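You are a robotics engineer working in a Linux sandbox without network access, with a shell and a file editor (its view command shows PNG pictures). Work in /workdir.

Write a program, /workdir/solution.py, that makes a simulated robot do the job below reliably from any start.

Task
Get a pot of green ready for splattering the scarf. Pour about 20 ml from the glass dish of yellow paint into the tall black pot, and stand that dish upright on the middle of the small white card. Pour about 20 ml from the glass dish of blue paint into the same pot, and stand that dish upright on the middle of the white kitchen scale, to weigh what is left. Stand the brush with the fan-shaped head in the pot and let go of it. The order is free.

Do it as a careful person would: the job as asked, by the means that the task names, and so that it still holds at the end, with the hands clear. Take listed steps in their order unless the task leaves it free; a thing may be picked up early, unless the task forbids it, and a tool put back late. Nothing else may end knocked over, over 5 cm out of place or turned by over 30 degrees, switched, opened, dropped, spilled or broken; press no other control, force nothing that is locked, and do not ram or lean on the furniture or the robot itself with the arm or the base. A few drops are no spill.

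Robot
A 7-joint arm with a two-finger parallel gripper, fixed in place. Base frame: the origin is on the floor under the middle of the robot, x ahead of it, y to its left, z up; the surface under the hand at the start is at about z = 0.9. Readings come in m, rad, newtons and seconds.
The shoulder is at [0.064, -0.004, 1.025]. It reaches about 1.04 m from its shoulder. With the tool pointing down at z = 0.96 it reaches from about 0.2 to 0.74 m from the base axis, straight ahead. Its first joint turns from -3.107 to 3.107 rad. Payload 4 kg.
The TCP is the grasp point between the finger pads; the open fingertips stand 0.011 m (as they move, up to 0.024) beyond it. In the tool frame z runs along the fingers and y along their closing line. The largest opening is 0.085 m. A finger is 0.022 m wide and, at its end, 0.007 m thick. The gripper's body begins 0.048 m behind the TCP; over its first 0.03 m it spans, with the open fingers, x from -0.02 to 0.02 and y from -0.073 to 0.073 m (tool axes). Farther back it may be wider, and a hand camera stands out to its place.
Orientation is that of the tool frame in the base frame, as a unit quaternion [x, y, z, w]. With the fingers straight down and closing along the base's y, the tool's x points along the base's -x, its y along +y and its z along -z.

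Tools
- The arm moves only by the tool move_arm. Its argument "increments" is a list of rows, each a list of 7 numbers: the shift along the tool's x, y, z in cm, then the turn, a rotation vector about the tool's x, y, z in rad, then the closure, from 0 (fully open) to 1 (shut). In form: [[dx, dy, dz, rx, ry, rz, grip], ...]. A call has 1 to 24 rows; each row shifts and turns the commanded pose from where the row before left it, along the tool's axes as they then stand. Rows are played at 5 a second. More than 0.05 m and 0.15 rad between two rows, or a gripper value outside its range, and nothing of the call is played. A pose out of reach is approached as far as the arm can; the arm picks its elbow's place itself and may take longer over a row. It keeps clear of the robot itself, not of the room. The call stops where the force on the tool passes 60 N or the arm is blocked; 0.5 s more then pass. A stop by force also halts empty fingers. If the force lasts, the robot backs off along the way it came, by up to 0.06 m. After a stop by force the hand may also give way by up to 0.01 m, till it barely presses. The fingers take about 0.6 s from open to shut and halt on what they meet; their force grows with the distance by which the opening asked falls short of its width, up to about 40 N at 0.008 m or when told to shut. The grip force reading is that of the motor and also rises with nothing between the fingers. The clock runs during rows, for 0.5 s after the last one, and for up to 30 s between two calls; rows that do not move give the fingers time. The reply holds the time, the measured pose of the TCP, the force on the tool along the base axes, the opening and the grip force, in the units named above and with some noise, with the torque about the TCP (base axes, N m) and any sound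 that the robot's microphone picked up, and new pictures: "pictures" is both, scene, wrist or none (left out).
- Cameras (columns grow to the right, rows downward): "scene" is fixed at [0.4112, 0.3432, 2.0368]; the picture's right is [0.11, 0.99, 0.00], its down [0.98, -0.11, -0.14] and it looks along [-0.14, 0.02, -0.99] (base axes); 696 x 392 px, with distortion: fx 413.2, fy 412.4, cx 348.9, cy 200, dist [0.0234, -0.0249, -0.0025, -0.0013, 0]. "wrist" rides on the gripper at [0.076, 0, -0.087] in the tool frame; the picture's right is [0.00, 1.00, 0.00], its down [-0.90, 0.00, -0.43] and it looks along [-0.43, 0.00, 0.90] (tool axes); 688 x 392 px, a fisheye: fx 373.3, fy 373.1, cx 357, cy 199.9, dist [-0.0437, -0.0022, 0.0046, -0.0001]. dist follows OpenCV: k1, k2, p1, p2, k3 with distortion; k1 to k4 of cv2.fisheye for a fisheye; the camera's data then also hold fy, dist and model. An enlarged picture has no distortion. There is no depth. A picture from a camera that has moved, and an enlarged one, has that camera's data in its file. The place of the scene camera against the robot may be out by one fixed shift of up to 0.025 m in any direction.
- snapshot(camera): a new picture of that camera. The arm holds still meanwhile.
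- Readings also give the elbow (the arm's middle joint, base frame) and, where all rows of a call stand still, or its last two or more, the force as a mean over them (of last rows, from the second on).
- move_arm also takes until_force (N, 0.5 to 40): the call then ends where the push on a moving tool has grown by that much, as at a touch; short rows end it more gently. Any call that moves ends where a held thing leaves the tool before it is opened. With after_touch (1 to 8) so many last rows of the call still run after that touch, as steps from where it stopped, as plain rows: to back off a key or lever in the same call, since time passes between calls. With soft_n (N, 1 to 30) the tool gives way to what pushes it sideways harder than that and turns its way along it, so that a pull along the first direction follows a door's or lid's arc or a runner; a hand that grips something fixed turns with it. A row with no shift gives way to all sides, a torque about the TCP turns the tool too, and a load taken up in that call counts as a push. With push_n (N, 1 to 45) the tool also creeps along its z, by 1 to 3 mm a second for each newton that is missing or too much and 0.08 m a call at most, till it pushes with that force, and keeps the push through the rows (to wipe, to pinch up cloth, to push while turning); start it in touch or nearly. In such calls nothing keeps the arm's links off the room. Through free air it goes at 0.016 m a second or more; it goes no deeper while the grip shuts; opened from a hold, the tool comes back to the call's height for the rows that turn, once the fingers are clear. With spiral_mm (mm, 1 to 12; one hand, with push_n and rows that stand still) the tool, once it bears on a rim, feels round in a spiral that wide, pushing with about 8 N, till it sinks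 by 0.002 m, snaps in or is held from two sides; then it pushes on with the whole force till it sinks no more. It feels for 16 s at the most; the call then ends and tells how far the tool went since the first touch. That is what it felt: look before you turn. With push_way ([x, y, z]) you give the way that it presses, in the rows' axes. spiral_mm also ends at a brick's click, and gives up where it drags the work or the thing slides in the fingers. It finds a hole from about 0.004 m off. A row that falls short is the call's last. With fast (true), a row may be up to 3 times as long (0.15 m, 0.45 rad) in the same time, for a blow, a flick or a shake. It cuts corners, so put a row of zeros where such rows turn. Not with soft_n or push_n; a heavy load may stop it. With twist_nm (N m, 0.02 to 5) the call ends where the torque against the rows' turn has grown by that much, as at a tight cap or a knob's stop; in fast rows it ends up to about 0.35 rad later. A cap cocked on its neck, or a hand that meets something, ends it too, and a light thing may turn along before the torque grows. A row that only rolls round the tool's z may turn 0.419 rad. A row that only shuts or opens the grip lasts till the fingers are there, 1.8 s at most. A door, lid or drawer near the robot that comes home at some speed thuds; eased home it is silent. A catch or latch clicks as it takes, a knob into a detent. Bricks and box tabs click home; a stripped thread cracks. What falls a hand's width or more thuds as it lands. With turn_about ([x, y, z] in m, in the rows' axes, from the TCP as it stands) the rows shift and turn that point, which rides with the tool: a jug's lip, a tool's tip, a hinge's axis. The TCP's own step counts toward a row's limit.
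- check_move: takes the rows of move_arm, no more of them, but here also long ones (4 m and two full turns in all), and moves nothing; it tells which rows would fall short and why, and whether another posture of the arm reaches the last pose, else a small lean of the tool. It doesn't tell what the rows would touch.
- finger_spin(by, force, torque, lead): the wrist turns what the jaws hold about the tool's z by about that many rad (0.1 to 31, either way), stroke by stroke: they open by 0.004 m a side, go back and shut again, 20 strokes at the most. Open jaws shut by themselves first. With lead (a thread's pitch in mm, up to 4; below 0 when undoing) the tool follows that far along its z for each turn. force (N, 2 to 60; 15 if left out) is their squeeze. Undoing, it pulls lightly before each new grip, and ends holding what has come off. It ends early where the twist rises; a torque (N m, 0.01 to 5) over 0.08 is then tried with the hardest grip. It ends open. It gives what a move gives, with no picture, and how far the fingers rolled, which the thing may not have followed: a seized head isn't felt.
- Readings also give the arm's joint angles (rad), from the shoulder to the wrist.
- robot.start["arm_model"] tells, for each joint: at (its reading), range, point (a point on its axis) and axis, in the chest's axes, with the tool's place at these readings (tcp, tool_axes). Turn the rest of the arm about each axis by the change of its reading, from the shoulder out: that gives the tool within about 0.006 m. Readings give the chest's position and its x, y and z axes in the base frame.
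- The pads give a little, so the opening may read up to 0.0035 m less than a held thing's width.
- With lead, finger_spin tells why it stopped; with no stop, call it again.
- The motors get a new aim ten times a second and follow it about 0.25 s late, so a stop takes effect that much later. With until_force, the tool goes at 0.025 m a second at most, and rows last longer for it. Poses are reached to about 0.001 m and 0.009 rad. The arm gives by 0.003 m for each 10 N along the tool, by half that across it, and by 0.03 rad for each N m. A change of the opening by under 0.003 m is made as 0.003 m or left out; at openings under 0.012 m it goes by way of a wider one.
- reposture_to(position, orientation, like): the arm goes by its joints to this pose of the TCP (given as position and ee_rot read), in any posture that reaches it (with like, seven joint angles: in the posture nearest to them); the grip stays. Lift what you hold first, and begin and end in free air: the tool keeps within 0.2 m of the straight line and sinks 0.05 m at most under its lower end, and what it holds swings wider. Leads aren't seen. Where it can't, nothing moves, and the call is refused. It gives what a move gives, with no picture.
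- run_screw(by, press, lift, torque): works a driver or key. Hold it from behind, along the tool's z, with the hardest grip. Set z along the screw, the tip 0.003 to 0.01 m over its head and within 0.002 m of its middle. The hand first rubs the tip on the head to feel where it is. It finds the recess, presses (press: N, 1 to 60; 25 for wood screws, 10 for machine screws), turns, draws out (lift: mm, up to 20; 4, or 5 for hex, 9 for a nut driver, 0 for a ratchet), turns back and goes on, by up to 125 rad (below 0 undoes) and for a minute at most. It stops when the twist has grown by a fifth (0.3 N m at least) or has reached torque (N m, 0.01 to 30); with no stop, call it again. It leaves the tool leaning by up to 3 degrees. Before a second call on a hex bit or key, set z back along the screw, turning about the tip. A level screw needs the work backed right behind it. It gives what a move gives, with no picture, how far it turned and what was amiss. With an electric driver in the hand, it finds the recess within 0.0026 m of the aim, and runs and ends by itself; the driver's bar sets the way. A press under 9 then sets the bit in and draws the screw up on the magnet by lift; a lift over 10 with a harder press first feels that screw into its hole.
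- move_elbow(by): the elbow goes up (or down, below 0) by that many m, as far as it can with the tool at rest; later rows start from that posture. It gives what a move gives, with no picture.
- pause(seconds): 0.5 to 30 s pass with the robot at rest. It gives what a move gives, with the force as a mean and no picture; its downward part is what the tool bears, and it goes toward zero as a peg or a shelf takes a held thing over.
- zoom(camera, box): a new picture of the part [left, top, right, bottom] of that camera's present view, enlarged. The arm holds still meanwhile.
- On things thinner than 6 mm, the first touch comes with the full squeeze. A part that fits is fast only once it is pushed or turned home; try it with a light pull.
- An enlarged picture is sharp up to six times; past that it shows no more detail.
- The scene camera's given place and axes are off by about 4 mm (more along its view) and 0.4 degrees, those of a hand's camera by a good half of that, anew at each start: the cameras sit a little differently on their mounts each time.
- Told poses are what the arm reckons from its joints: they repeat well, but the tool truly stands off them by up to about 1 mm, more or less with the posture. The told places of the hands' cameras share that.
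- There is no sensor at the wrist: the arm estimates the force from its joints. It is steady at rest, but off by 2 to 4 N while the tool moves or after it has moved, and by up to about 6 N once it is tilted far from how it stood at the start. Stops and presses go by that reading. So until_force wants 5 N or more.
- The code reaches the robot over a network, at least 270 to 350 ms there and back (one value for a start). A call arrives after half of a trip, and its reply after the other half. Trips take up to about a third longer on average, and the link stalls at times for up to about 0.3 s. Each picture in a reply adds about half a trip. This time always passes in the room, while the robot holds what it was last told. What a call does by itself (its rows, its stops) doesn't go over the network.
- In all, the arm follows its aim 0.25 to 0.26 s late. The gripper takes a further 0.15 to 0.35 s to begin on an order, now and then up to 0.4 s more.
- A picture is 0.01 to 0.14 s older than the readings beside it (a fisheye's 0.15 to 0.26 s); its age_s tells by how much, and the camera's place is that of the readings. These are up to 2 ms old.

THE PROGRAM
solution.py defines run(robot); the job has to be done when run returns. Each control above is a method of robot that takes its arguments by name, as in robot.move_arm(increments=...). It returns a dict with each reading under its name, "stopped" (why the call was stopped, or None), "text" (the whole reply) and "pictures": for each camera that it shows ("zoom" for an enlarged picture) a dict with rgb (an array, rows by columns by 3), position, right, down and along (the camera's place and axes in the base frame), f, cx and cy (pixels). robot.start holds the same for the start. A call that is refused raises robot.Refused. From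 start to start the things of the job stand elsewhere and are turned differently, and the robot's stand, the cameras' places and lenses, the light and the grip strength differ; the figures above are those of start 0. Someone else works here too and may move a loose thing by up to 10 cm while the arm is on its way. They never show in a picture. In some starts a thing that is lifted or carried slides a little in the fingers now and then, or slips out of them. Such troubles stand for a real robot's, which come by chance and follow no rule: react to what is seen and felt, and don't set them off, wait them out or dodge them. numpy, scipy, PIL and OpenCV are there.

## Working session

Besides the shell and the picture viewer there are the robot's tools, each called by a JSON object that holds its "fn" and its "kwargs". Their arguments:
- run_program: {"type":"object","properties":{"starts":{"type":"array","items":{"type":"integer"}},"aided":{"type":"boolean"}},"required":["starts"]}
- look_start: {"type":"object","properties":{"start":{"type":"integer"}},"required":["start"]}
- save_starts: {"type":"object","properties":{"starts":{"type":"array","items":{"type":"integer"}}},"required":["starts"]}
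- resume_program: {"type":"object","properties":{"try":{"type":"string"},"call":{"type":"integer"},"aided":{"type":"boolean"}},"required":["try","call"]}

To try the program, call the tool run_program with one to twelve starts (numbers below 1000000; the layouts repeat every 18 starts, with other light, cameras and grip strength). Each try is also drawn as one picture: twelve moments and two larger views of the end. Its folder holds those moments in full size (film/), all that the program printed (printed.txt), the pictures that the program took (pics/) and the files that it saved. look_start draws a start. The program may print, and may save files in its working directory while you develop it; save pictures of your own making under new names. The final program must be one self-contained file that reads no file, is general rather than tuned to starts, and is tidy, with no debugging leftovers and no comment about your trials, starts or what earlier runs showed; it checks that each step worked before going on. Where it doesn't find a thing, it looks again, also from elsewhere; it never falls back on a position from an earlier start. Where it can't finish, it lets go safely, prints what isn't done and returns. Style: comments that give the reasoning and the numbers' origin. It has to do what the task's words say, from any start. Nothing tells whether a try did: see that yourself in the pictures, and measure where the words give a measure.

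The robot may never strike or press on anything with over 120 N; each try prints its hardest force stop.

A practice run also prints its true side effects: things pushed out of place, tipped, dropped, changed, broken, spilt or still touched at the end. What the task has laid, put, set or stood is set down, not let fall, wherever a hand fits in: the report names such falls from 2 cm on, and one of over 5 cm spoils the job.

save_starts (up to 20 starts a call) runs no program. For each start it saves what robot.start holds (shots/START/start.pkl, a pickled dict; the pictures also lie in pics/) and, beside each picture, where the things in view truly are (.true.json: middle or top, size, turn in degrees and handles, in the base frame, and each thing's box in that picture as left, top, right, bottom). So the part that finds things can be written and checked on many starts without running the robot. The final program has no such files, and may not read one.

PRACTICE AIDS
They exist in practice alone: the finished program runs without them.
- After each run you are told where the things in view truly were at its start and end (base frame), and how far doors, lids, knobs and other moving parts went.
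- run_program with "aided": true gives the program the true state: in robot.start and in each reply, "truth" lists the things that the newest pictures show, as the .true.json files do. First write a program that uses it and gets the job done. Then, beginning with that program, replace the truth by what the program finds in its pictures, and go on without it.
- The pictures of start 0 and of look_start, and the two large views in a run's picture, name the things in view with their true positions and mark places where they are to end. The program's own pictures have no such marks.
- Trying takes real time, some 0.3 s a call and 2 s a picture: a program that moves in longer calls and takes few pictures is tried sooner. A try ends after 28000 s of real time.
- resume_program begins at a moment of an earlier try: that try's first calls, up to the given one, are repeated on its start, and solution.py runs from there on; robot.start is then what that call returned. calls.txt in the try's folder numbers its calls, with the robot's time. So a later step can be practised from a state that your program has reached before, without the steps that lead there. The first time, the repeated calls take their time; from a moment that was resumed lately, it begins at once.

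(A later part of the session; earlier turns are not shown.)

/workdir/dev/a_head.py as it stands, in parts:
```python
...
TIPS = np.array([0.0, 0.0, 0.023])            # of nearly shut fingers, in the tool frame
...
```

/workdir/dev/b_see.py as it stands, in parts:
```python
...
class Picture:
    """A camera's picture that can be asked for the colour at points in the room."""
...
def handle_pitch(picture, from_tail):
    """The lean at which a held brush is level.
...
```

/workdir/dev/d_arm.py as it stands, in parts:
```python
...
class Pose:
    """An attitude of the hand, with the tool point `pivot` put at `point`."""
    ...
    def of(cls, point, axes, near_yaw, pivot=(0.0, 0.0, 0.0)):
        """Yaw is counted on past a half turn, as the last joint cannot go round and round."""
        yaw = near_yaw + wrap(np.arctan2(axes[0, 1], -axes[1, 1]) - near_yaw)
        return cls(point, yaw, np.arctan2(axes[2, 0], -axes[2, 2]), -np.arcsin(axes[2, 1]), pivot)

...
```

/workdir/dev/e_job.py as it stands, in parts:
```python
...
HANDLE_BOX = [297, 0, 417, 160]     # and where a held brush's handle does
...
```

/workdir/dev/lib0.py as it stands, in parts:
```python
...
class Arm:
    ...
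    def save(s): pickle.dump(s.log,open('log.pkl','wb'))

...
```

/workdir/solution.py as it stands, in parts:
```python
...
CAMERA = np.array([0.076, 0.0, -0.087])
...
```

View /workdir/m.png

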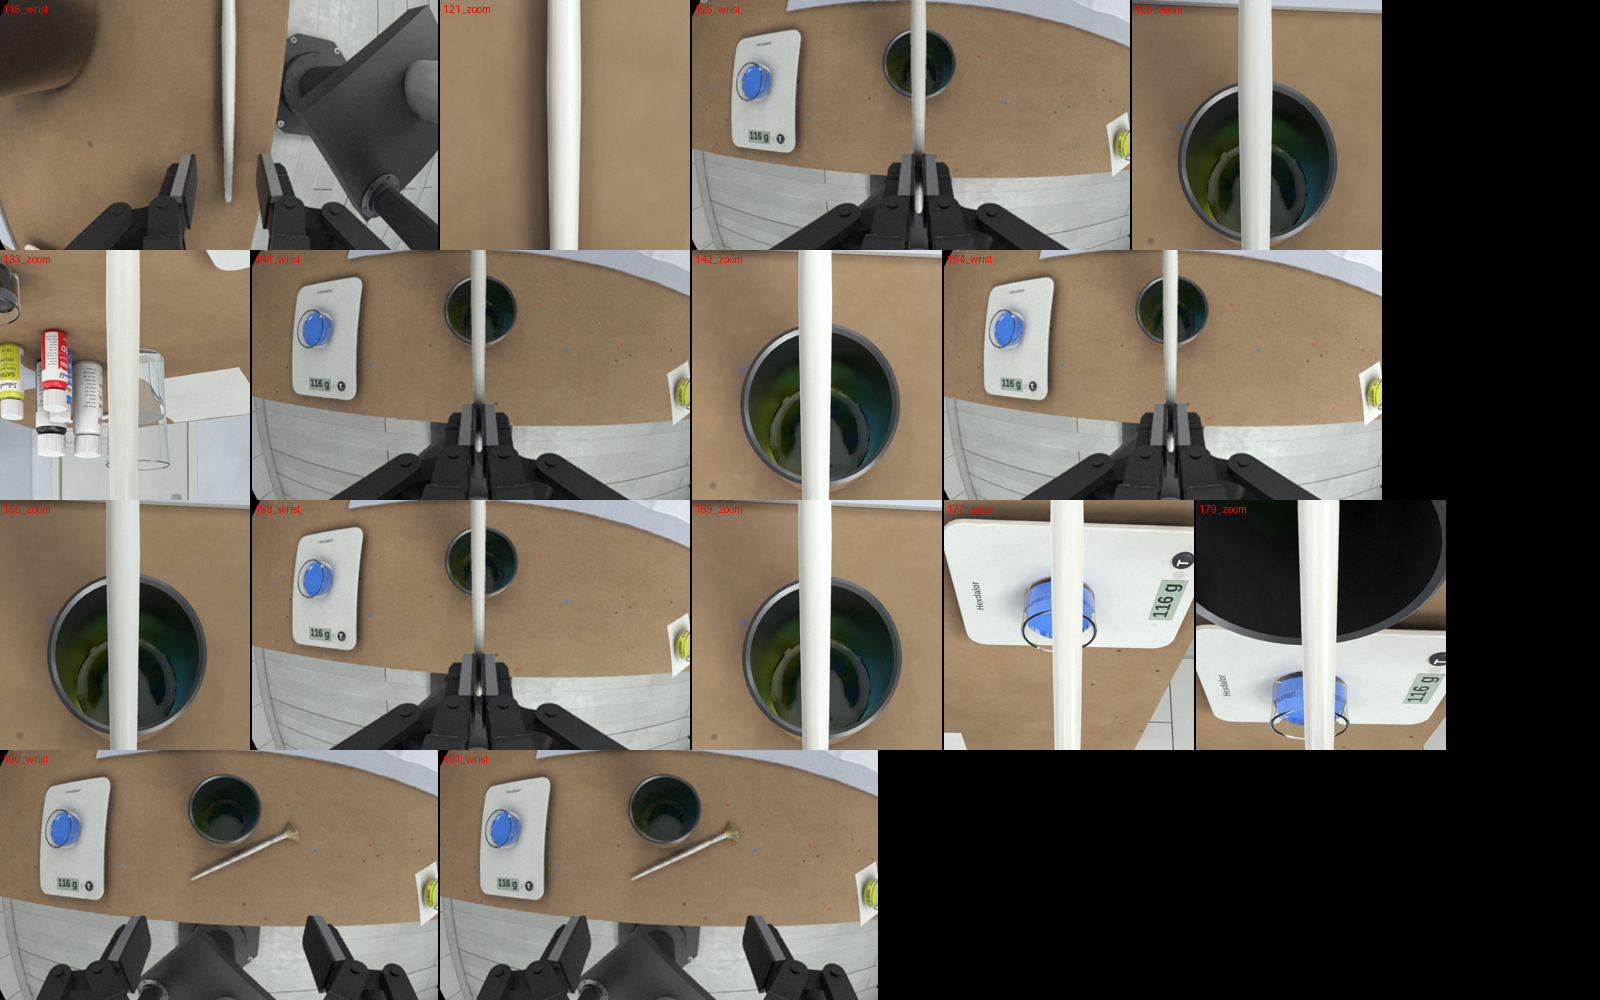

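```bash
cd /workdir; cat dev/c_gauge.py | sed -n '1,400p' | grep -n "def handle_pitch" ; grep -n "def handle_pitch" -A48 dev/b_see.py dev/c_gauge.py | cut -d- -f3- ; grep -n "^class Picture" -A75 dev/b_see.py; cat runs/050_start529/pics/179_zoom.json
```

```text
dev/b_see.py:330:def handle_pitch(picture, from_tail):
    """The lean at which a held brush is level.

    The brush turns in the camera's own plane, so only the handle's width tells:
    of all pitches, the one that puts both of its sides on edges in the picture.
    """
    along, across = np.arange(0.03, 0.09, 0.0005), np.linspace(-1.2, 1.2, 241)    # 100 to a width
    widths = np.interp(from_tail + along, *zip(*HANDLE_WIDTHS.items()))
    sideways = np.outer(widths, across)[..., None] * picture.axes[:, 1]

    def fit(pitch):
        middle = picture.tcp + (TIPS + np.outer(along, tool_axes(0.0, pitch)[0])) @ picture.axes.T
        rgb, inside = picture.colours(middle[:, None] + sideways)
        steps = np.abs(ndimage.gaussian_filter1d(rgb, 1.5, axis=1, order=1)).sum(-1)
        edges = np.tanh(steps[inside.all(1)] / 10)    # a dark ground must not outweigh the rest
        pairs = ndimage.uniform_filter1d(edges[:, :-100] * edges[:, 100:], 15, axis=0)
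        return pairs.max(1).mean() if len(pairs) else 0.0

    return max(np.radians(np.arange(-25, 56)), key=fit)


def wall_hides_handle(picture, pot):
    """Seen from the side, the pot's dark wall lies in front of a brush that is inside."""
    facing = np.arctan2(*(picture.eye - pot.point)[1::-1])
    wall = np.array([[pot.point + POT_RADIUS * heading(facing + angle) - down * UP
                      for angle in np.linspace(-0.5, 0.5, 41)] for down in (0.008, 0.012, 0.016)])
    # The wall is far darker than the table, the white handle brighter.
    return np.percentile(picture.colours(wall)[0].mean(-1), 95) < np.median(picture.rgb)


def handle_in_mouth(picture, pot):
    """Seen from above, a standing brush's white handle crosses the pot's dark mouth."""
    view = TopView(picture, POT_TOP)
    mouth = np.linalg.norm(view.points - pot.point, axis=-1) < POT_RADIUS - 0.008
    return np.sum(view.bright[mouth].min(-1) > 0.7) >= 8    # 1 cm of handle


FINDERS = {"yellow": partial(find_dish, colour="yellow"), "blue": partial(find_dish, colour="blue"),
           "pot": find_pot, "card": find_card, "scale": find_scale, "brush": find_brush}


27:class Picture:
28-    """A camera's picture that can be asked for the colour at points in the room."""
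29-
30-    def __init__(self, data, reading, on_hand, gains=1.0, load=None, side_error=0.0):
31-        self.data, self.on_hand, self.load = data, on_hand, load
32-        self.rgb = np.minimum(np.asarray(data["rgb"], np.float32) * gains, 255)
33-        self.tcp = np.asarray(reading["position"], float)
34-        self.axes = Rotation.from_quat(reading["ee_rot"]).as_matrix()
35-        self.eye = np.asarray(data["position"], float) - on_hand * side_error * self.axes[:, 1]
36-        self.elbow = np.asarray(reading["elbow"], float)
37-        self.opening = reading["opening"]
38-
39-    def pixels(self, points):
40-        """Columns and rows of points, by OpenCV's lens models."""
41-        cam = self.data
42-        x, y, z = ((points - self.eye) @ np.asarray(cam[k]) for k in ("right", "down", "along"))
43-        k = cam.get("dist")
44-        if k is not None and cam.get("model") == "fisheye":
45-            r = np.hypot(x, y) + 1e-9
46-            t = np.arctan2(r, z)
47-            gain = t * np.polyval([k[3], k[2], k[1], k[0], 1.0], t * t) / r
48-            a, b = x * gain, y * gain
49-        else:
50-            z = np.maximum(z, 1e-3)
51-            a, b = x / z, y / z
52-            if k is not None:
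53-                r2 = np.minimum(a * a + b * b, 2.0)   # the polynomial folds back far outside
54-                gain = np.polyval([k[4], k[1], k[0], 1.0], r2)
55-                a, b = (a * gain + 2 * k[2] * a * b + k[3] * (r2 + 2 * a * a),
56-                        b * gain + 2 * k[3] * a * b + k[2] * (r2 + 2 * b * b))
57-        return cam["cx"] + cam["f"] * a, cam["cy"] + cam.get("fy", cam["f"]) * b
58-
59-    def colours(self, points):
60-        """The colours at a grid of points, and whether each lies inside the picture."""
61-        u, v = self.pixels(points)
62-        rows, columns = self.rgb.shape[:2]
63-        inside = (u >= 1) & (u <= columns - 2) & (v >= 1) & (v <= rows - 2)
64-        rgb = cv2.remap(self.rgb, u.astype(np.float32), v.astype(np.float32),
65-                        cv2.INTER_LINEAR, borderMode=cv2.BORDER_REPLICATE)
66-        return rgb, inside
67-
68-    def hidden(self, points):
69-        """Which points the robot itself, or what it holds, keeps from this camera."""
70-        rays = points - self.eye
71-        rays /= np.linalg.norm(rays, axis=-1, keepdims=True)
72-
73-        def passes(centre, radius):
74-            to_centre = centre - self.eye
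75-            return to_centre @ to_centre - (rays @ to_centre) ** 2 < radius ** 2
76-
77-        if not self.on_hand:
78-            wrist = self.tcp - HAND_LENGTH * self.axes[:, 2]
79-            links = ((self.tcp - 0.04 * self.axes[:, 2], wrist, 0.07),
80-                     (wrist, self.elbow, 0.05), (self.elbow, SHOULDER, 0.05))
81-            return np.any([passes(a + (b - a) * s, radius) for a, b, radius in links
82-                           for s in np.linspace(0, 1, 8)], axis=0)
83-        # The fingers fill the view below their tips, but for the gap between them.
84-        eye, way = (self.eye - self.tcp) @ self.axes, rays @ self.axes
85-        x_at_tips = eye[0] + way[..., 0] * (0.026 - eye[2]) / np.maximum(way[..., 2], 1e-3)
86-        y_at_pads = np.abs(way[..., 1]) * (eye[0] + 0.012) / np.maximum(-way[..., 0], 1e-3)
87-        half_gap = 0.0 if self.load else self.opening / 2 - 0.006
88-        hidden = (x_at_tips < 0.018) & (y_at_pads >= half_gap) & (y_at_pads < 0.12)
89-        if self.load == "dish":
90-            hidden |= passes(self.tcp - 0.010 * UP, 0.041)
91-        elif self.load == "brush":
92-            hidden |= np.abs(way[..., 1]) < 0.075     # 1 cm a side at the handle's distance
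93-        return hidden | (rays[..., 2] > -0.45)        # grazing views are too smeared to use
94-
95-    def paper(self):
96-        """The colour of the table's brown paper, which all other colours are judged against."""
97-        pixels = self.rgb[::3, ::3].reshape(-1, 3)
98-        tint = tint_of(pixels)
99-        brown = np.all((tint > 0.1) & (tint < 0.55), axis=1) & (pixels[:, 1] > 45)
100-        return np.median(pixels[brown], axis=0) if brown.sum() > 50 else pixels.mean(axis=0)
101-
102-
{"position": [0.4522, 0.267, 1.1168], "right": [-0.6679, -0.7443, 0.0024], "down": [-0.16, 0.1467, 0.9761], "along": [-0.7269, 0.6516, -0.2171], "f": 1367.6, "cx": 343.9, "cy": 834.5, "age_s": 0.243}
```

```bash
cd /workdir; grep -n "def wall_hides_handle" -A60 dev/*.py | grep -v final_ | cut -c1-140 | head -90; grep -n "def tail_in_place" -A25 dev/b_see.py
```

```text
dev/b_see.py:351:def wall_hides_handle(picture, pot):
dev/b_see.py-352-    """Seen from the side, the pot's dark wall lies in front of a brush that is inside."""
dev/b_see.py-353-    facing = np.arctan2(*(picture.eye - pot.point)[1::-1])
dev/b_see.py-354-    wall = np.array([[pot.point + POT_RADIUS * heading(facing + angle) - down * UP
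dev/b_see.py-355-                      for angle in np.linspace(-0.5, 0.5, 41)] for down in (0.008, 0.012, 0.016)])
dev/b_see.py-356-    # The wall is far darker than the table, the white handle brighter.
dev/b_see.py-357-    return np.percentile(picture.colours(wall)[0].mean(-1), 95) < np.median(picture.rgb)
dev/b_see.py-358-
dev/b_see.py-359-
dev/b_see.py-360-def handle_in_mouth(picture, pot):
dev/b_see.py-361-    """Seen from above, a standing brush's white handle crosses the pot's dark mouth."""
dev/b_see.py-362-    view = TopView(picture, POT_TOP)
dev/b_see.py-363-    mouth = np.linalg.norm(view.points - pot.point, axis=-1) < POT_RADIUS - 0.008
dev/b_see.py-364-    return np.sum(view.bright[mouth].min(-1) > 0.7) >= 8    # 1 cm of handle
dev/b_see.py-365-
dev/b_see.py-366-
dev/b_see.py-367-FINDERS = {"yellow": partial(find_dish, colour="yellow"), "blue": partial(find_dish, colour="blue"),
dev/b_see.py-368-           "pot": find_pot, "card": find_card, "scale": find_scale, "brush": find_brush}
dev/b_see.py-369-
dev/b_see.py-370-
--
--
--
--
--
--
dev/z_score.py:22:def wall_hides_handle(picture, pot):
dev/z_score.py-23-    facing = np.arctan2(*(picture.eye - pot.point)[1::-1])
dev/z_score.py-24-    wall = np.array([[pot.point + POT_RADIUS * heading(facing + angle) - down * UP
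dev/z_score.py-25-                      for angle in np.linspace(-0.5, 0.5, 41)] for down in (0.008, 0.012, 0.016)])
dev/z_score.py-26-    _SC.append('wall:%.0f/%.0f' % (np.percentile(picture.colours(wall)[0].mean(-1), 95), np.median(picture.rgb)))
dev/z_score.py-27-    return _w(picture, pot)
dev/z_score.py-28-_h = handle_in_mouth
dev/z_score.py-29-def handle_in_mouth(picture, pot):
dev/z_score.py-30-    view = TopView(picture, POT_TOP)
dev/z_score.py-31-    mouth = np.linalg.norm(view.points - pot.point, axis=-1) < POT_RADIUS - 0.008
dev/z_score.py-32-    _SC.append('mouth:%d' % np.sum(view.bright[mouth][:, 2] > 0.9))
dev/z_score.py-33-    return _h(picture, pot)
dev/z_score.py-34-_fr = fit_rim
dev/z_score.py-35-_SUP = []
dev/z_score.py-36-def fit_rim(picture, guess, free_pitch=False):
dev/z_score.py-37-    r = _fr(picture, guess, free_pitch); _SUP.append(r[0]); return r
dev/z_score.py-38-_G = []
dev/z_score.py-39-def _g(self, colour):
dev/z_score.py-40-    _SUP.clear()
dev/z_score.py-41-    d = _gauge(self, colour)
dev/z_score.py-42-    _G.append('%s%s s%d x%.0f z%.0f l%.1f d%s' % (colour[0], traceback.extract_stack()[-2].name[:2], max(_SUP), self.rim[0
dev/z_score.py-43-    return d
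dev/z_score.py-44-Job.gauge = _g
dev/z_score.py-45-_run2 = run
dev/z_score.py-46-def run(robot):
dev/z_score.py-47-    try:
dev/z_score.py-48-        _run2(robot)
dev/z_score.py-49-    finally:
dev/z_score.py-50-        open('margins.txt', 'w').write(' '.join(_SC) + '\n' + ' | '.join(_G) + '\n')
322:def tail_in_place(picture, brush):
323-    """From close above: does the white handle still begin where it began?"""
324-    from_tail, across = np.arange(-0.02, 0.08, 0.001), np.arange(-0.011, 0.0111, 0.001)
325-    blue = picture.colours(brush.strip(from_tail - BRUSH_LENGTH / 2, across))[0][..., 2]
326-    handle = blue[:, 4:-4].max(1) > 1.3 * np.maximum(blue[:, 0], blue[:, -1])
327-    return handle[from_tail > 0.008].mean() > 0.8 and handle[from_tail < -0.008].mean() < 0.5
328-
329-
330-def handle_pitch(picture, from_tail):
331-    """The lean at which a held brush is level.
332-
333-    The brush turns in the camera's own plane, so only the handle's width tells:
334-    of all pitches, the one that puts both of its sides on edges in the picture.
335-    """
336-    along, across = np.arange(0.03, 0.09, 0.0005), np.linspace(-1.2, 1.2, 241)    # 100 to a width
337-    widths = np.interp(from_tail + along, *zip(*HANDLE_WIDTHS.items()))
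338-    sideways = np.outer(widths, across)[..., None] * picture.axes[:, 1]
339-
340-    def fit(pitch):
341-        middle = picture.tcp + (TIPS + np.outer(along, tool_axes(0.0, pitch)[0])) @ picture.axes.T
342-        rgb, inside = picture.colours(middle[:, None] + sideways)
343-        steps = np.abs(ndimage.gaussian_filter1d(rgb, 1.5, axis=1, order=1)).sum(-1)
344-        edges = np.tanh(steps[inside.all(1)] / 10)    # a dark ground must not outweigh the rest
345-        pairs = ndimage.uniform_filter1d(edges[:, :-100] * edges[:, 100:], 15, axis=0)
346-        return pairs.max(1).mean() if len(pairs) else 0.0
347-
```

```bash
cd /workdir; cat > dev/z_probe.py <<'E'

def run(robot):
    s = robot.start
    print('start text:', s.get('text', '')[:700].replace('\n', ' | '))
    r = robot.pause(seconds=0.5)
    axes = Rotation.from_quat(r['ee_rot']).as_matrix()
    pose = Pose.of(r['position'], axes, 0.0)
    print('tcp', np.round(pose.tcp, 3), 'yaw %.0f lean %.0f' % (np.degrees(pose.yaw), np.degrees(pose.lean)), 'open', r['opening'], 'q', r['joint angles'])
    for cam in ('scene', 'wrist'):
        rep = robot.snapshot(camera=cam)
        for t in rep.get('truth') or []:
            if t['name'] in ('fan brush', 'brush pot'):
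                c = (np.array(t['centre']) - pose.tcp) @ axes - TIPS
                print(cam, t['name'], t['centre'], 'tool', np.round(c, 4), 'pitch %.1f' % np.degrees(np.arctan2(c[2], c[0])), 'dist %.4f' % np.hypot(c[0], c[2]))
    z = robot.zoom(camera='wrist', box=HANDLE_BOX)
    p = Picture(z['pictures']['zoom'], r, True)
    print('read', [round(float(np.degrees(handle_pitch(p, ft))), 1) for ft in (0.022, 0.035, 0.048)])
E
cat dev/build.sh; cat dev/a_head.py dev/b_see.py dev/c_gauge.py dev/d_arm.py dev/e_job.py dev/z_probe.py > solution.py
```

```text
#!/bin/bash
cd /workdir/dev
if [ "$1" = dev ]; then cat a_head.py b_see.py c_gauge.py d_arm.py e_job.py z_rec.py $2 > ../solution.py
else cat a_head.py b_see.py c_gauge.py d_arm.py e_job.py > ../solution.py; fi
python3 -c "import ast;ast.parse(open('../solution.py').read())" && wc -l ../solution.py
```

{"fn": "resume_program", "kwargs": {"try": "050_start529", "call": 106, "aided": true}}

```text
start 529: the program ran to its end; ended at 233 s after 4 calls; force stops 0; side effects: fan brush is still touched; picture: runs/051_start529/film.png
truly, at the start (base frame, m): yellow paint dish middle [0.536, 0.249, 0.918], turned 124.0 degrees; brush pot middle [0.375, 0.34, 0.962], turned -165.0 degrees; blank gift card middle [0.635, -0.062, 0.9], turned 68.0 degrees; blue paint dish middle [0.302, 0.452, 0.918], turned -123.0 degrees; kitchen scale pan top [0.161, 0.543, 0.918], turned -45.0 degrees; fan brush middle [0.277, 0.254, 0.904], turned -38.0 degrees
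truly, at the end (base frame, m): yellow paint dish middle [0.636, -0.059, 0.919], turned 94.0 degrees; brush pot middle [0.375, 0.34, 0.962], turned -165.0 degrees; blank gift card middle [0.635, -0.062, 0.9], turned 68.0 degrees; blue paint dish middle [0.159, 0.541, 0.936], turned -46.0 degrees; kitchen scale pan top [0.161, 0.543, 0.918], turned -45.0 degrees; fan brush middle [0.368, 0.35, 1.127], turned -73.0 degrees; kitchen scale tare button middle [0.126, 0.431, 0.919], slid to -0.0 (shut 0.0, open 0.002); kitchen scale middle [0.148, 0.53, 0.909], turned -45.0 degrees
truly, parts that move: kitchen scale tare button slides from 0 (shut) to 2 (open) mm: -0 at the start, -0 to -0 on the way, -0 at the end
start text: 3.66 times; it has an f, cx and cy of its own
tcp [0.371 0.342 1.21 ] yaw -72 lean -66 open 0.0048 q [-0.166, 0.29, -0.452, 1.618, -1.04, 1.452, -1.29]
scene brush pot [0.375, 0.34, 0.962] tool [ 0.2283 -0.0045  0.074 ] pitch 18.0 dist 0.2399
scene fan brush [0.368, 0.35, 1.127] tool [ 0.0725 -0.0003  0.0182] pitch 14.1 dist 0.0748
wrist brush pot [0.375, 0.34, 0.962] tool [ 0.2283 -0.0045  0.074 ] pitch 18.0 dist 0.2399
wrist fan brush [0.368, 0.35, 1.127] tool [ 0.0725 -0.0003  0.0182] pitch 14.1 dist 0.0748
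read [17.0, 27.0, 6.0]
```

{"fn": "resume_program", "kwargs": {"try": "050_start529", "call": 120, "aided": true}}

```text
start 529: the program ran to its end; ended at 259 s after 4 calls; force stops 0; side effects: fan brush is still touched; picture: runs/052_start529/film.png
truly, at the start (base frame, m): yellow paint dish middle [0.536, 0.249, 0.918], turned 124.0 degrees; brush pot middle [0.375, 0.34, 0.962], turned -165.0 degrees; blank gift card middle [0.635, -0.062, 0.9], turned 68.0 degrees; blue paint dish middle [0.302, 0.452, 0.918], turned -123.0 degrees; kitchen scale pan top [0.161, 0.543, 0.918], turned -45.0 degrees; fan brush middle [0.277, 0.254, 0.904], turned -38.0 degrees
truly, at the end (base frame, m): yellow paint dish middle [0.636, -0.059, 0.919], turned 94.0 degrees; brush pot middle [0.375, 0.34, 0.962], turned -165.0 degrees; blank gift card middle [0.635, -0.062, 0.9], turned 68.0 degrees; blue paint dish middle [0.159, 0.541, 0.936], turned -46.0 degrees; kitchen scale pan top [0.161, 0.543, 0.918], turned -45.0 degrees; fan brush middle [0.438, 0.323, 1.06], turned 167.0 degrees; silk scarf middle [0.84, 0.535, 0.906], its own corners [[0.367, 0.625, 0.906], [0.934, 0.074, 0.907], [1.318, 0.453, 0.906], [0.751, 1.004, 0.907]], 100% lying open; kitchen scale tare button middle [0.126, 0.431, 0.919], slid to -0.0 (shut 0.0, open 0.002)
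truly, parts that move: kitchen scale tare button slides from 0 (shut) to 2 (open) mm: -0 at the start, -0 to -0 on the way, -0 at the end
start text: clock: 255.9 | position: [0.5261, 0.3035, 1.0805] | ee_rot: [0.11, 0.981, 0.021, -0.156] | ft_force: [0.4, -0.1, 0.4] | moment: [-0.01, 0.1, 0.14] | opening: 0.0044 | gripper_force: 28.5 | joint angles: [0.401, 0.885, -0.295, 0.442, -0.012, 2.046, 2.299] | elbow: [0.3611, 0.121, 1.2929] | joints allow a turn about the tool's z of: [5.236, -0.698] | chest position: [0.0, -0.0002, 1.0247] | chest axes: [[1.0, 0.0, 0.0], [0.0, 1.0, 0.0], [0.0, 0.0, 1.0]]
tcp [0.526 0.304 1.08 ] yaw 167 lean 18 open 0.0044 q [0.401, 0.885, -0.295, 0.442, -0.012, 2.046, 2.299]
scene brush pot [0.375, 0.34, 0.962] tool [0.1109 0.0011 0.1379] pitch 51.2 dist 0.1769
scene fan brush [0.438, 0.323, 1.06] tool [ 0.0794 -0.0007  0.0244] pitch 17.1 dist 0.0831
wrist brush pot [0.375, 0.34, 0.962] tool [0.1109 0.0011 0.1379] pitch 51.2 dist 0.1769
wrist fan brush [0.438, 0.323, 1.06] tool [ 0.0794 -0.0007  0.0244] pitch 17.1 dist 0.0831
read [22.0, 34.0, 42.0]
```

{"fn": "resume_program", "kwargs": {"try": "050_start529", "call": 147, "aided": true}}

```text
start 529: the program ran to its end; ended at 307 s after 4 calls; force stops 0; side effects: none; picture: runs/053_start529/film.png
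truly, at the start (base frame, m): yellow paint dish middle [0.536, 0.249, 0.918], turned 124.0 degrees; brush pot middle [0.375, 0.34, 0.962], turned -165.0 degrees; blank gift card middle [0.635, -0.062, 0.9], turned 68.0 degrees; blue paint dish middle [0.302, 0.452, 0.918], turned -123.0 degrees; kitchen scale pan top [0.161, 0.543, 0.918], turned -45.0 degrees; fan brush middle [0.277, 0.254, 0.904], turned -38.0 degrees
truly, at the end (base frame, m): yellow paint dish middle [0.636, -0.059, 0.919], turned 94.0 degrees; brush pot middle [0.369, 0.344, 0.962], turned -165.0 degrees; blank gift card middle [0.635, -0.062, 0.9], turned 68.0 degrees; blue paint dish middle [0.159, 0.541, 0.936], turned -46.0 degrees; kitchen scale pan top [0.161, 0.543, 0.918], turned -45.0 degrees; fan brush middle [0.277, 0.305, 0.904], turned -51.0 degrees; kitchen scale tare button middle [0.126, 0.431, 0.919], slid to -0.0 (shut 0.0, open 0.002); kitchen scale middle [0.148, 0.53, 0.909], turned -45.0 degrees
truly, parts that move: kitchen scale tare button slides from 0 (shut) to 2 (open) mm: -0 at the start, -0 to -0 on the way, -0 at the end
start text: 3.66 times; it has an f, cx and cy of its own
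tcp [0.365 0.342 1.12 ] yaw -40 lean -52 open 0.0 q [-0.073, 0.684, -0.843, 1.243, -0.396, 1.588, -1.351]
scene brush pot [0.369, 0.344, 0.962] tool [ 0.1247 -0.0023  0.0733] pitch 30.4 dist 0.1446
scene fan brush [0.277, 0.305, 0.904] tool [0.1414 0.0874 0.1443] pitch 45.6 dist 0.2020
wrist brush pot [0.369, 0.344, 0.962] tool [ 0.1247 -0.0023  0.0733] pitch 30.4 dist 0.1446
wrist fan brush [0.277, 0.305, 0.904] tool [0.1414 0.0874 0.1443] pitch 45.6 dist 0.2020
read [-24.0, -24.0, -24.0]
```

```bash
cd /workdir; cp dev/final_v5.py solution.py; cat > /tmp/mm.py <<'E'
import sys; sys.path.insert(0,'/workdir/dev')
from final_v5 import *
from PIL import Image, ImageDraw
import json
def load(n):
    j=json.load(open(f'runs/050_start529/pics/{n}.json')); j['rgb']=np.array(Image.open(f'runs/050_start529/pics/{n}.png').convert('RGB'))
    y=np.array(j['right']); al=np.array(j['along']); dn=np.array(j['down'])
    s,c=0.4305,0.9026
    x=-s*al-c*dn; z=c*al-s*dn
    A=Rotation.from_matrix(np.column_stack([x,y,z]))
    rd=dict(position=np.array(j['position'])-A.as_matrix()@CAMERA, ee_rot=A.as_quat(), elbow=[0,0,0], opening=0.005)
    return Picture(j,rd,True)
for n in "121_zoom 126_zoom 133_zoom 142_zoom 155_zoom 169_zoom 177_zoom 179_zoom".split():
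    p=load(n); print(n,[round(float(np.degrees(handle_pitch(p,ft)))) for ft in (0.007,0.012,0.017,0.022)])
W=Image.new('RGB',(1600,600))
for i,n in enumerate("125_wrist 141_wrist 154_wrist 168_wrist".split()):
    im=Image.open(f'runs/050_start529/pics/{n}.png').convert('RGB').crop((297,212,417,392)).resize((400,600),Image.BICUBIC)
    W.paste(im,(400*i,0))
W.save('m.png')
E
python3 /tmp/mm.py; ls runs | awk -F_ '{print $1}' | uniq -c | tail -22; ls runs/*/log.pkl | awk -F/ '{print $2}' | awk -F_ '{print $1}' | uniq -c | tail -14
```

```text
121_zoom [8, 11, 14, 14]
126_zoom [9, 11, 14, 14]
133_zoom [11, 13, 14, 16]
142_zoom [14, 17, 17, 17]
155_zoom [15, 15, 15, 15]
169_zoom [15, 18, 18, 17]
177_zoom [14, 16, 18, 18]
179_zoom [0, 3, 4, 4]
      2 032
     12 033
      2 034
      4 035
      6 036
     12 037
      1 038
      1 039
      1 040
      1 041
      1 042
      1 043
     12 044
     12 045
      1 046
     12 047
      6 048
      4 049
     12 050
      1 051
      1 052
      1 053
      6 012
      6 016
      3 017
     12 018
      6 019
      3 020
      2 032
      2 034
      4 035
      6 036
     12 044
     12 045
      6 048
      4 049
```

View /workdir/m.png

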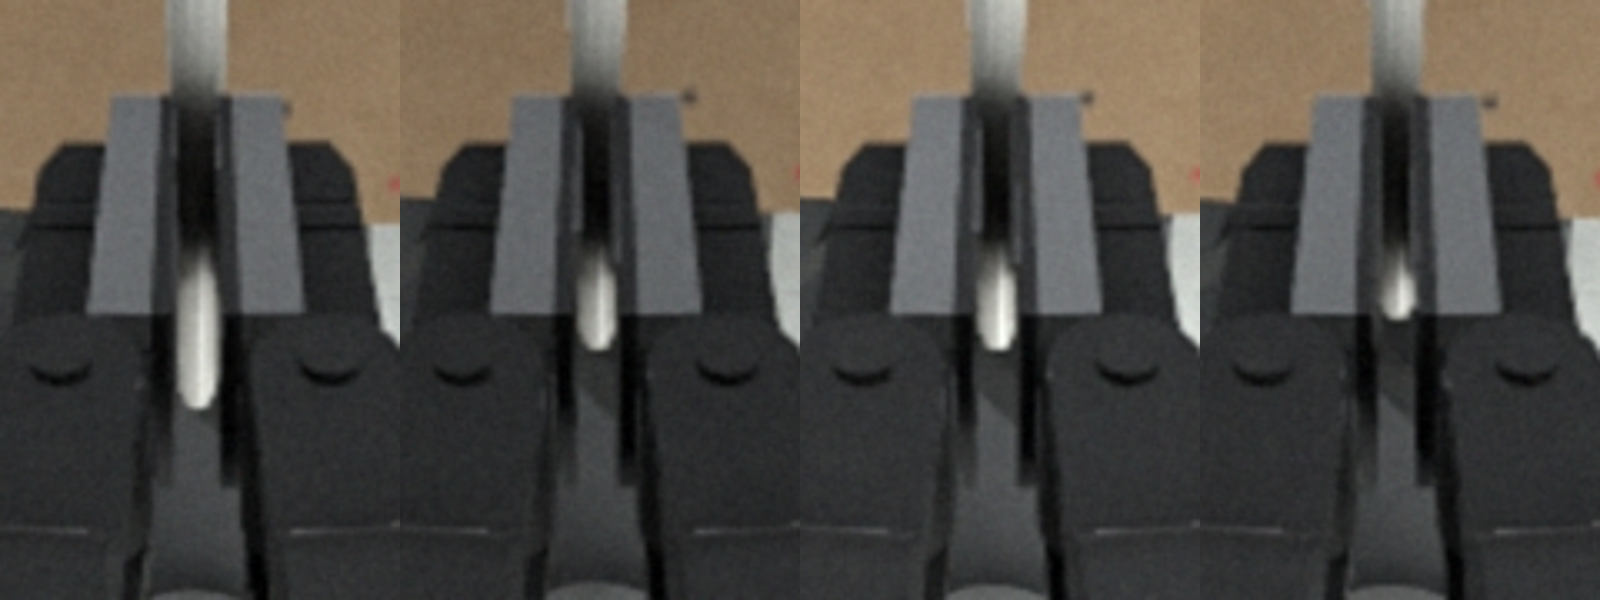

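```bash
cd /workdir; sed -i 's/(0.007,0.012,0.017,0.022)/(0.015,0.020,0.025,0.030,0.035)/' /tmp/mm.py; python3 /tmp/mm.py; cat dev/q23.py | head -50; cat dev/q26.py | head -60
```

```text
121_zoom [14, 14, 14, 14, 13]
126_zoom [14, 14, 14, 12, 12]
133_zoom [13, 15, 16, 15, 23]
142_zoom [17, 17, 15, 15, 20]
155_zoom [15, 15, 15, 15, 22]
169_zoom [18, 17, 16, 24, 27]
177_zoom [16, 18, 18, 22, 26]
179_zoom [3, 4, 4, 4, 11]
import sys,glob,pickle,numpy as np
sys.dont_write_bytecode=True
exec(open('/workdir/dev/final_v3.py').read())
from PIL import Image
out=[];ims=[]
for f in sorted(glob.glob('/workdir/runs/044*/log.pkl')):
    log=pickle.load(open(f,'rb')); rd=log[0]['rep']; held=False; lastT=None; row=[]
    for e in log:
        r=e['rep']
        if e['name'] in ('move_arm','pause','reposture_to'): rd=r
        A=Rotation.from_quat(rd['ee_rot']).as_matrix(); tcp=np.array(rd['position']); lean=np.arctan2(A[2,0],-A[2,2])
        h=0.002<rd['opening']<0.012
        if h and not held and lastT is not None: g=dict(lean=lean,centre=(np.array(lastT['centre'])-tcp)@A)
        held=h
        T=[t for t in r.get('truth') or [] if t['name']=='fan brush']
        if T: lastT=T[0]
        if h and e['name']=='zoom':
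            out.append(dict(run=f.split('/')[-2],pic=r['pictures']['zoom'],rd={k:rd[k] for k in('position','ee_rot','elbow','opening')},g=g,T=lastT,lean=lean,centre=(np.array(lastT['centre'])-tcp)@A))
            row.append(cv2.resize(np.asarray(r['pictures']['zoom']['rgb']),(150,300),interpolation=cv2.INTER_AREA))
    ims.append(np.vstack(row[-3:]))
print(out[0]['pic']['rgb'].shape,out[0]['pic']['f'])
pickle.dump(out,open('/workdir/dev/q23.pkl','wb'))
Image.fromarray(np.hstack(ims)).save('/workdir/m.png')
for o in out: print(o['run'],'grasp %.0f'%np.degrees(o['g']['lean']),(o['g']['centre']*1000).round(),'lean %.0f'%np.degrees(o['lean']),(o['centre']*1000).round(),o['T']['tilt'])
import sys,glob,json,numpy as np
sys.dont_write_bytecode=True
exec(open('/workdir/solution.py').read())
from PIL import Image
def load(f,gains,load=None):
    d=json.load(open(f[:-4]+'.json')); d['rgb']=np.array(Image.open(f).convert('RGB'))
    y=np.array(d['right']); al=np.array(d['along']); dn=np.array(d['down'])
    x=-0.43*al-0.9*dn; x/=np.linalg.norm(x); z=np.cross(x,y); A=np.column_stack([x,y,z])
    rd=dict(position=np.array(d['position'])-A@CAMERA,ee_rot=Rotation.from_matrix(A).as_quat(),elbow=[0,0,0],opening=0.085)
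    return Picture(d,rd,True,gains,load)
for d in sorted(glob.glob('/workdir/runs/037_*')+glob.glob('/workdir/runs/047_*')+glob.glob('/workdir/runs/035_*')):
    fs=sorted(glob.glob(d+'/pics/*wrist.png'))
    up=[i for i,f in enumerate(fs) if json.load(open(f[:-4]+'.json'))['along'][2]>0]
    if not up or d.endswith('502'): continue
    g=white_balance(np.array(Image.open(fs[0]).convert('RGB')))
    out=[]
    for f,ld in ((fs[up[-1]-1],'brush'),(fs[-1],None)):
        p=load(f,g,ld); pot=find_pot(p)
        if pot is None: out.append('none'); continue
        view=TopView(p,POT_TOP); mouth=np.linalg.norm(view.points-pot.point,axis=-1)<POT_RADIUS-0.008
        if ld: mouth&=view.seen>0
        b=view.bright[mouth]
        out.append('n%3d blue>.9: %2d  min>.7: %2d  min>.9: %2d'%(mouth.sum(),(b[:,2]>0.9).sum(),(b.min(1)>0.7).sum(),(b.min(1)>0.9).sum()))
    print(d[-3:],'paint only:',out[0],'| with brush:',out[1])
```

```bash
cd /workdir; cat > dev/q27.py <<'E'
import sys,glob,json,pickle,numpy as np
sys.dont_write_bytecode=True
exec(open('/workdir/dev/final_v5.py').read())
from PIL import Image, ImageDraw
out=[]
for f in sorted(glob.glob('/workdir/runs/0[1234]*/log.pkl')):
    try: log=pickle.load(open(f,'rb'))
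    except Exception: continue
    rd=log[0]['rep']; held=False; lastT=None; g=None
    for e in log:
        r=e['rep']
        if e['name'] in ('move_arm','pause','reposture_to'): rd=r
        if 'ee_rot' not in rd: continue
        A=Rotation.from_quat(rd['ee_rot']).as_matrix(); tcp=np.array(rd['position']); lean=np.arctan2(A[2,0],-A[2,2])
        h=0.002<rd['opening']<0.012
        if h and not held and lastT is not None: g=dict(lean=lean,centre=(np.array(lastT['centre'])-tcp)@A)
        held=h
        T=[t for t in r.get('truth') or [] if t['name']=='fan brush']
        if T: lastT=T[0]
        if h and g and T and e['name']=='snapshot' and 'wrist' in r['pictures']:
            out.append(dict(run=f.split('/')[-2],pic=r['pictures']['wrist'],rd={k:rd[k] for k in('position','ee_rot','elbow','opening')},g=g,lean=lean,centre=(np.array(lastT['centre'])-tcp)@A,start=log[0]['rep']['pictures']['wrist']['rgb']))
pickle.dump(out,open('/workdir/dev/q27.pkl','wb'))
print(len(out),sum(o['lean']>0 for o in out))
for name,sel in (('m.png',[o for o in out if o['lean']>0]),('m2.png',[o for o in out if o['lean']<0])):
    W=Image.new('RGB',(1600,900))
    for i,o in enumerate(sel[-60:]):
        cx=int(o['pic']['cx'])
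        im=Image.fromarray(np.asarray(o['pic']['rgb'])).crop((cx-20,242,cx+20,392)).resize((80,300),Image.BICUBIC)
        c=o['centre']-TIPS
        ImageDraw.Draw(im).text((1,1),'%s\n%.0f\n%.0f\n%.0f'%(o['run'][-3:],1000*np.hypot(c[0],c[2]),np.degrees(np.arctan2(c[2],c[0])),np.degrees(o['g']['lean'])),fill=(255,255,0))
        W.paste(im,(80*(i%20),300*(i//20)))
    W.save('/workdir/'+name)
E
python3 dev/q27.py
```

```text
108 59
```

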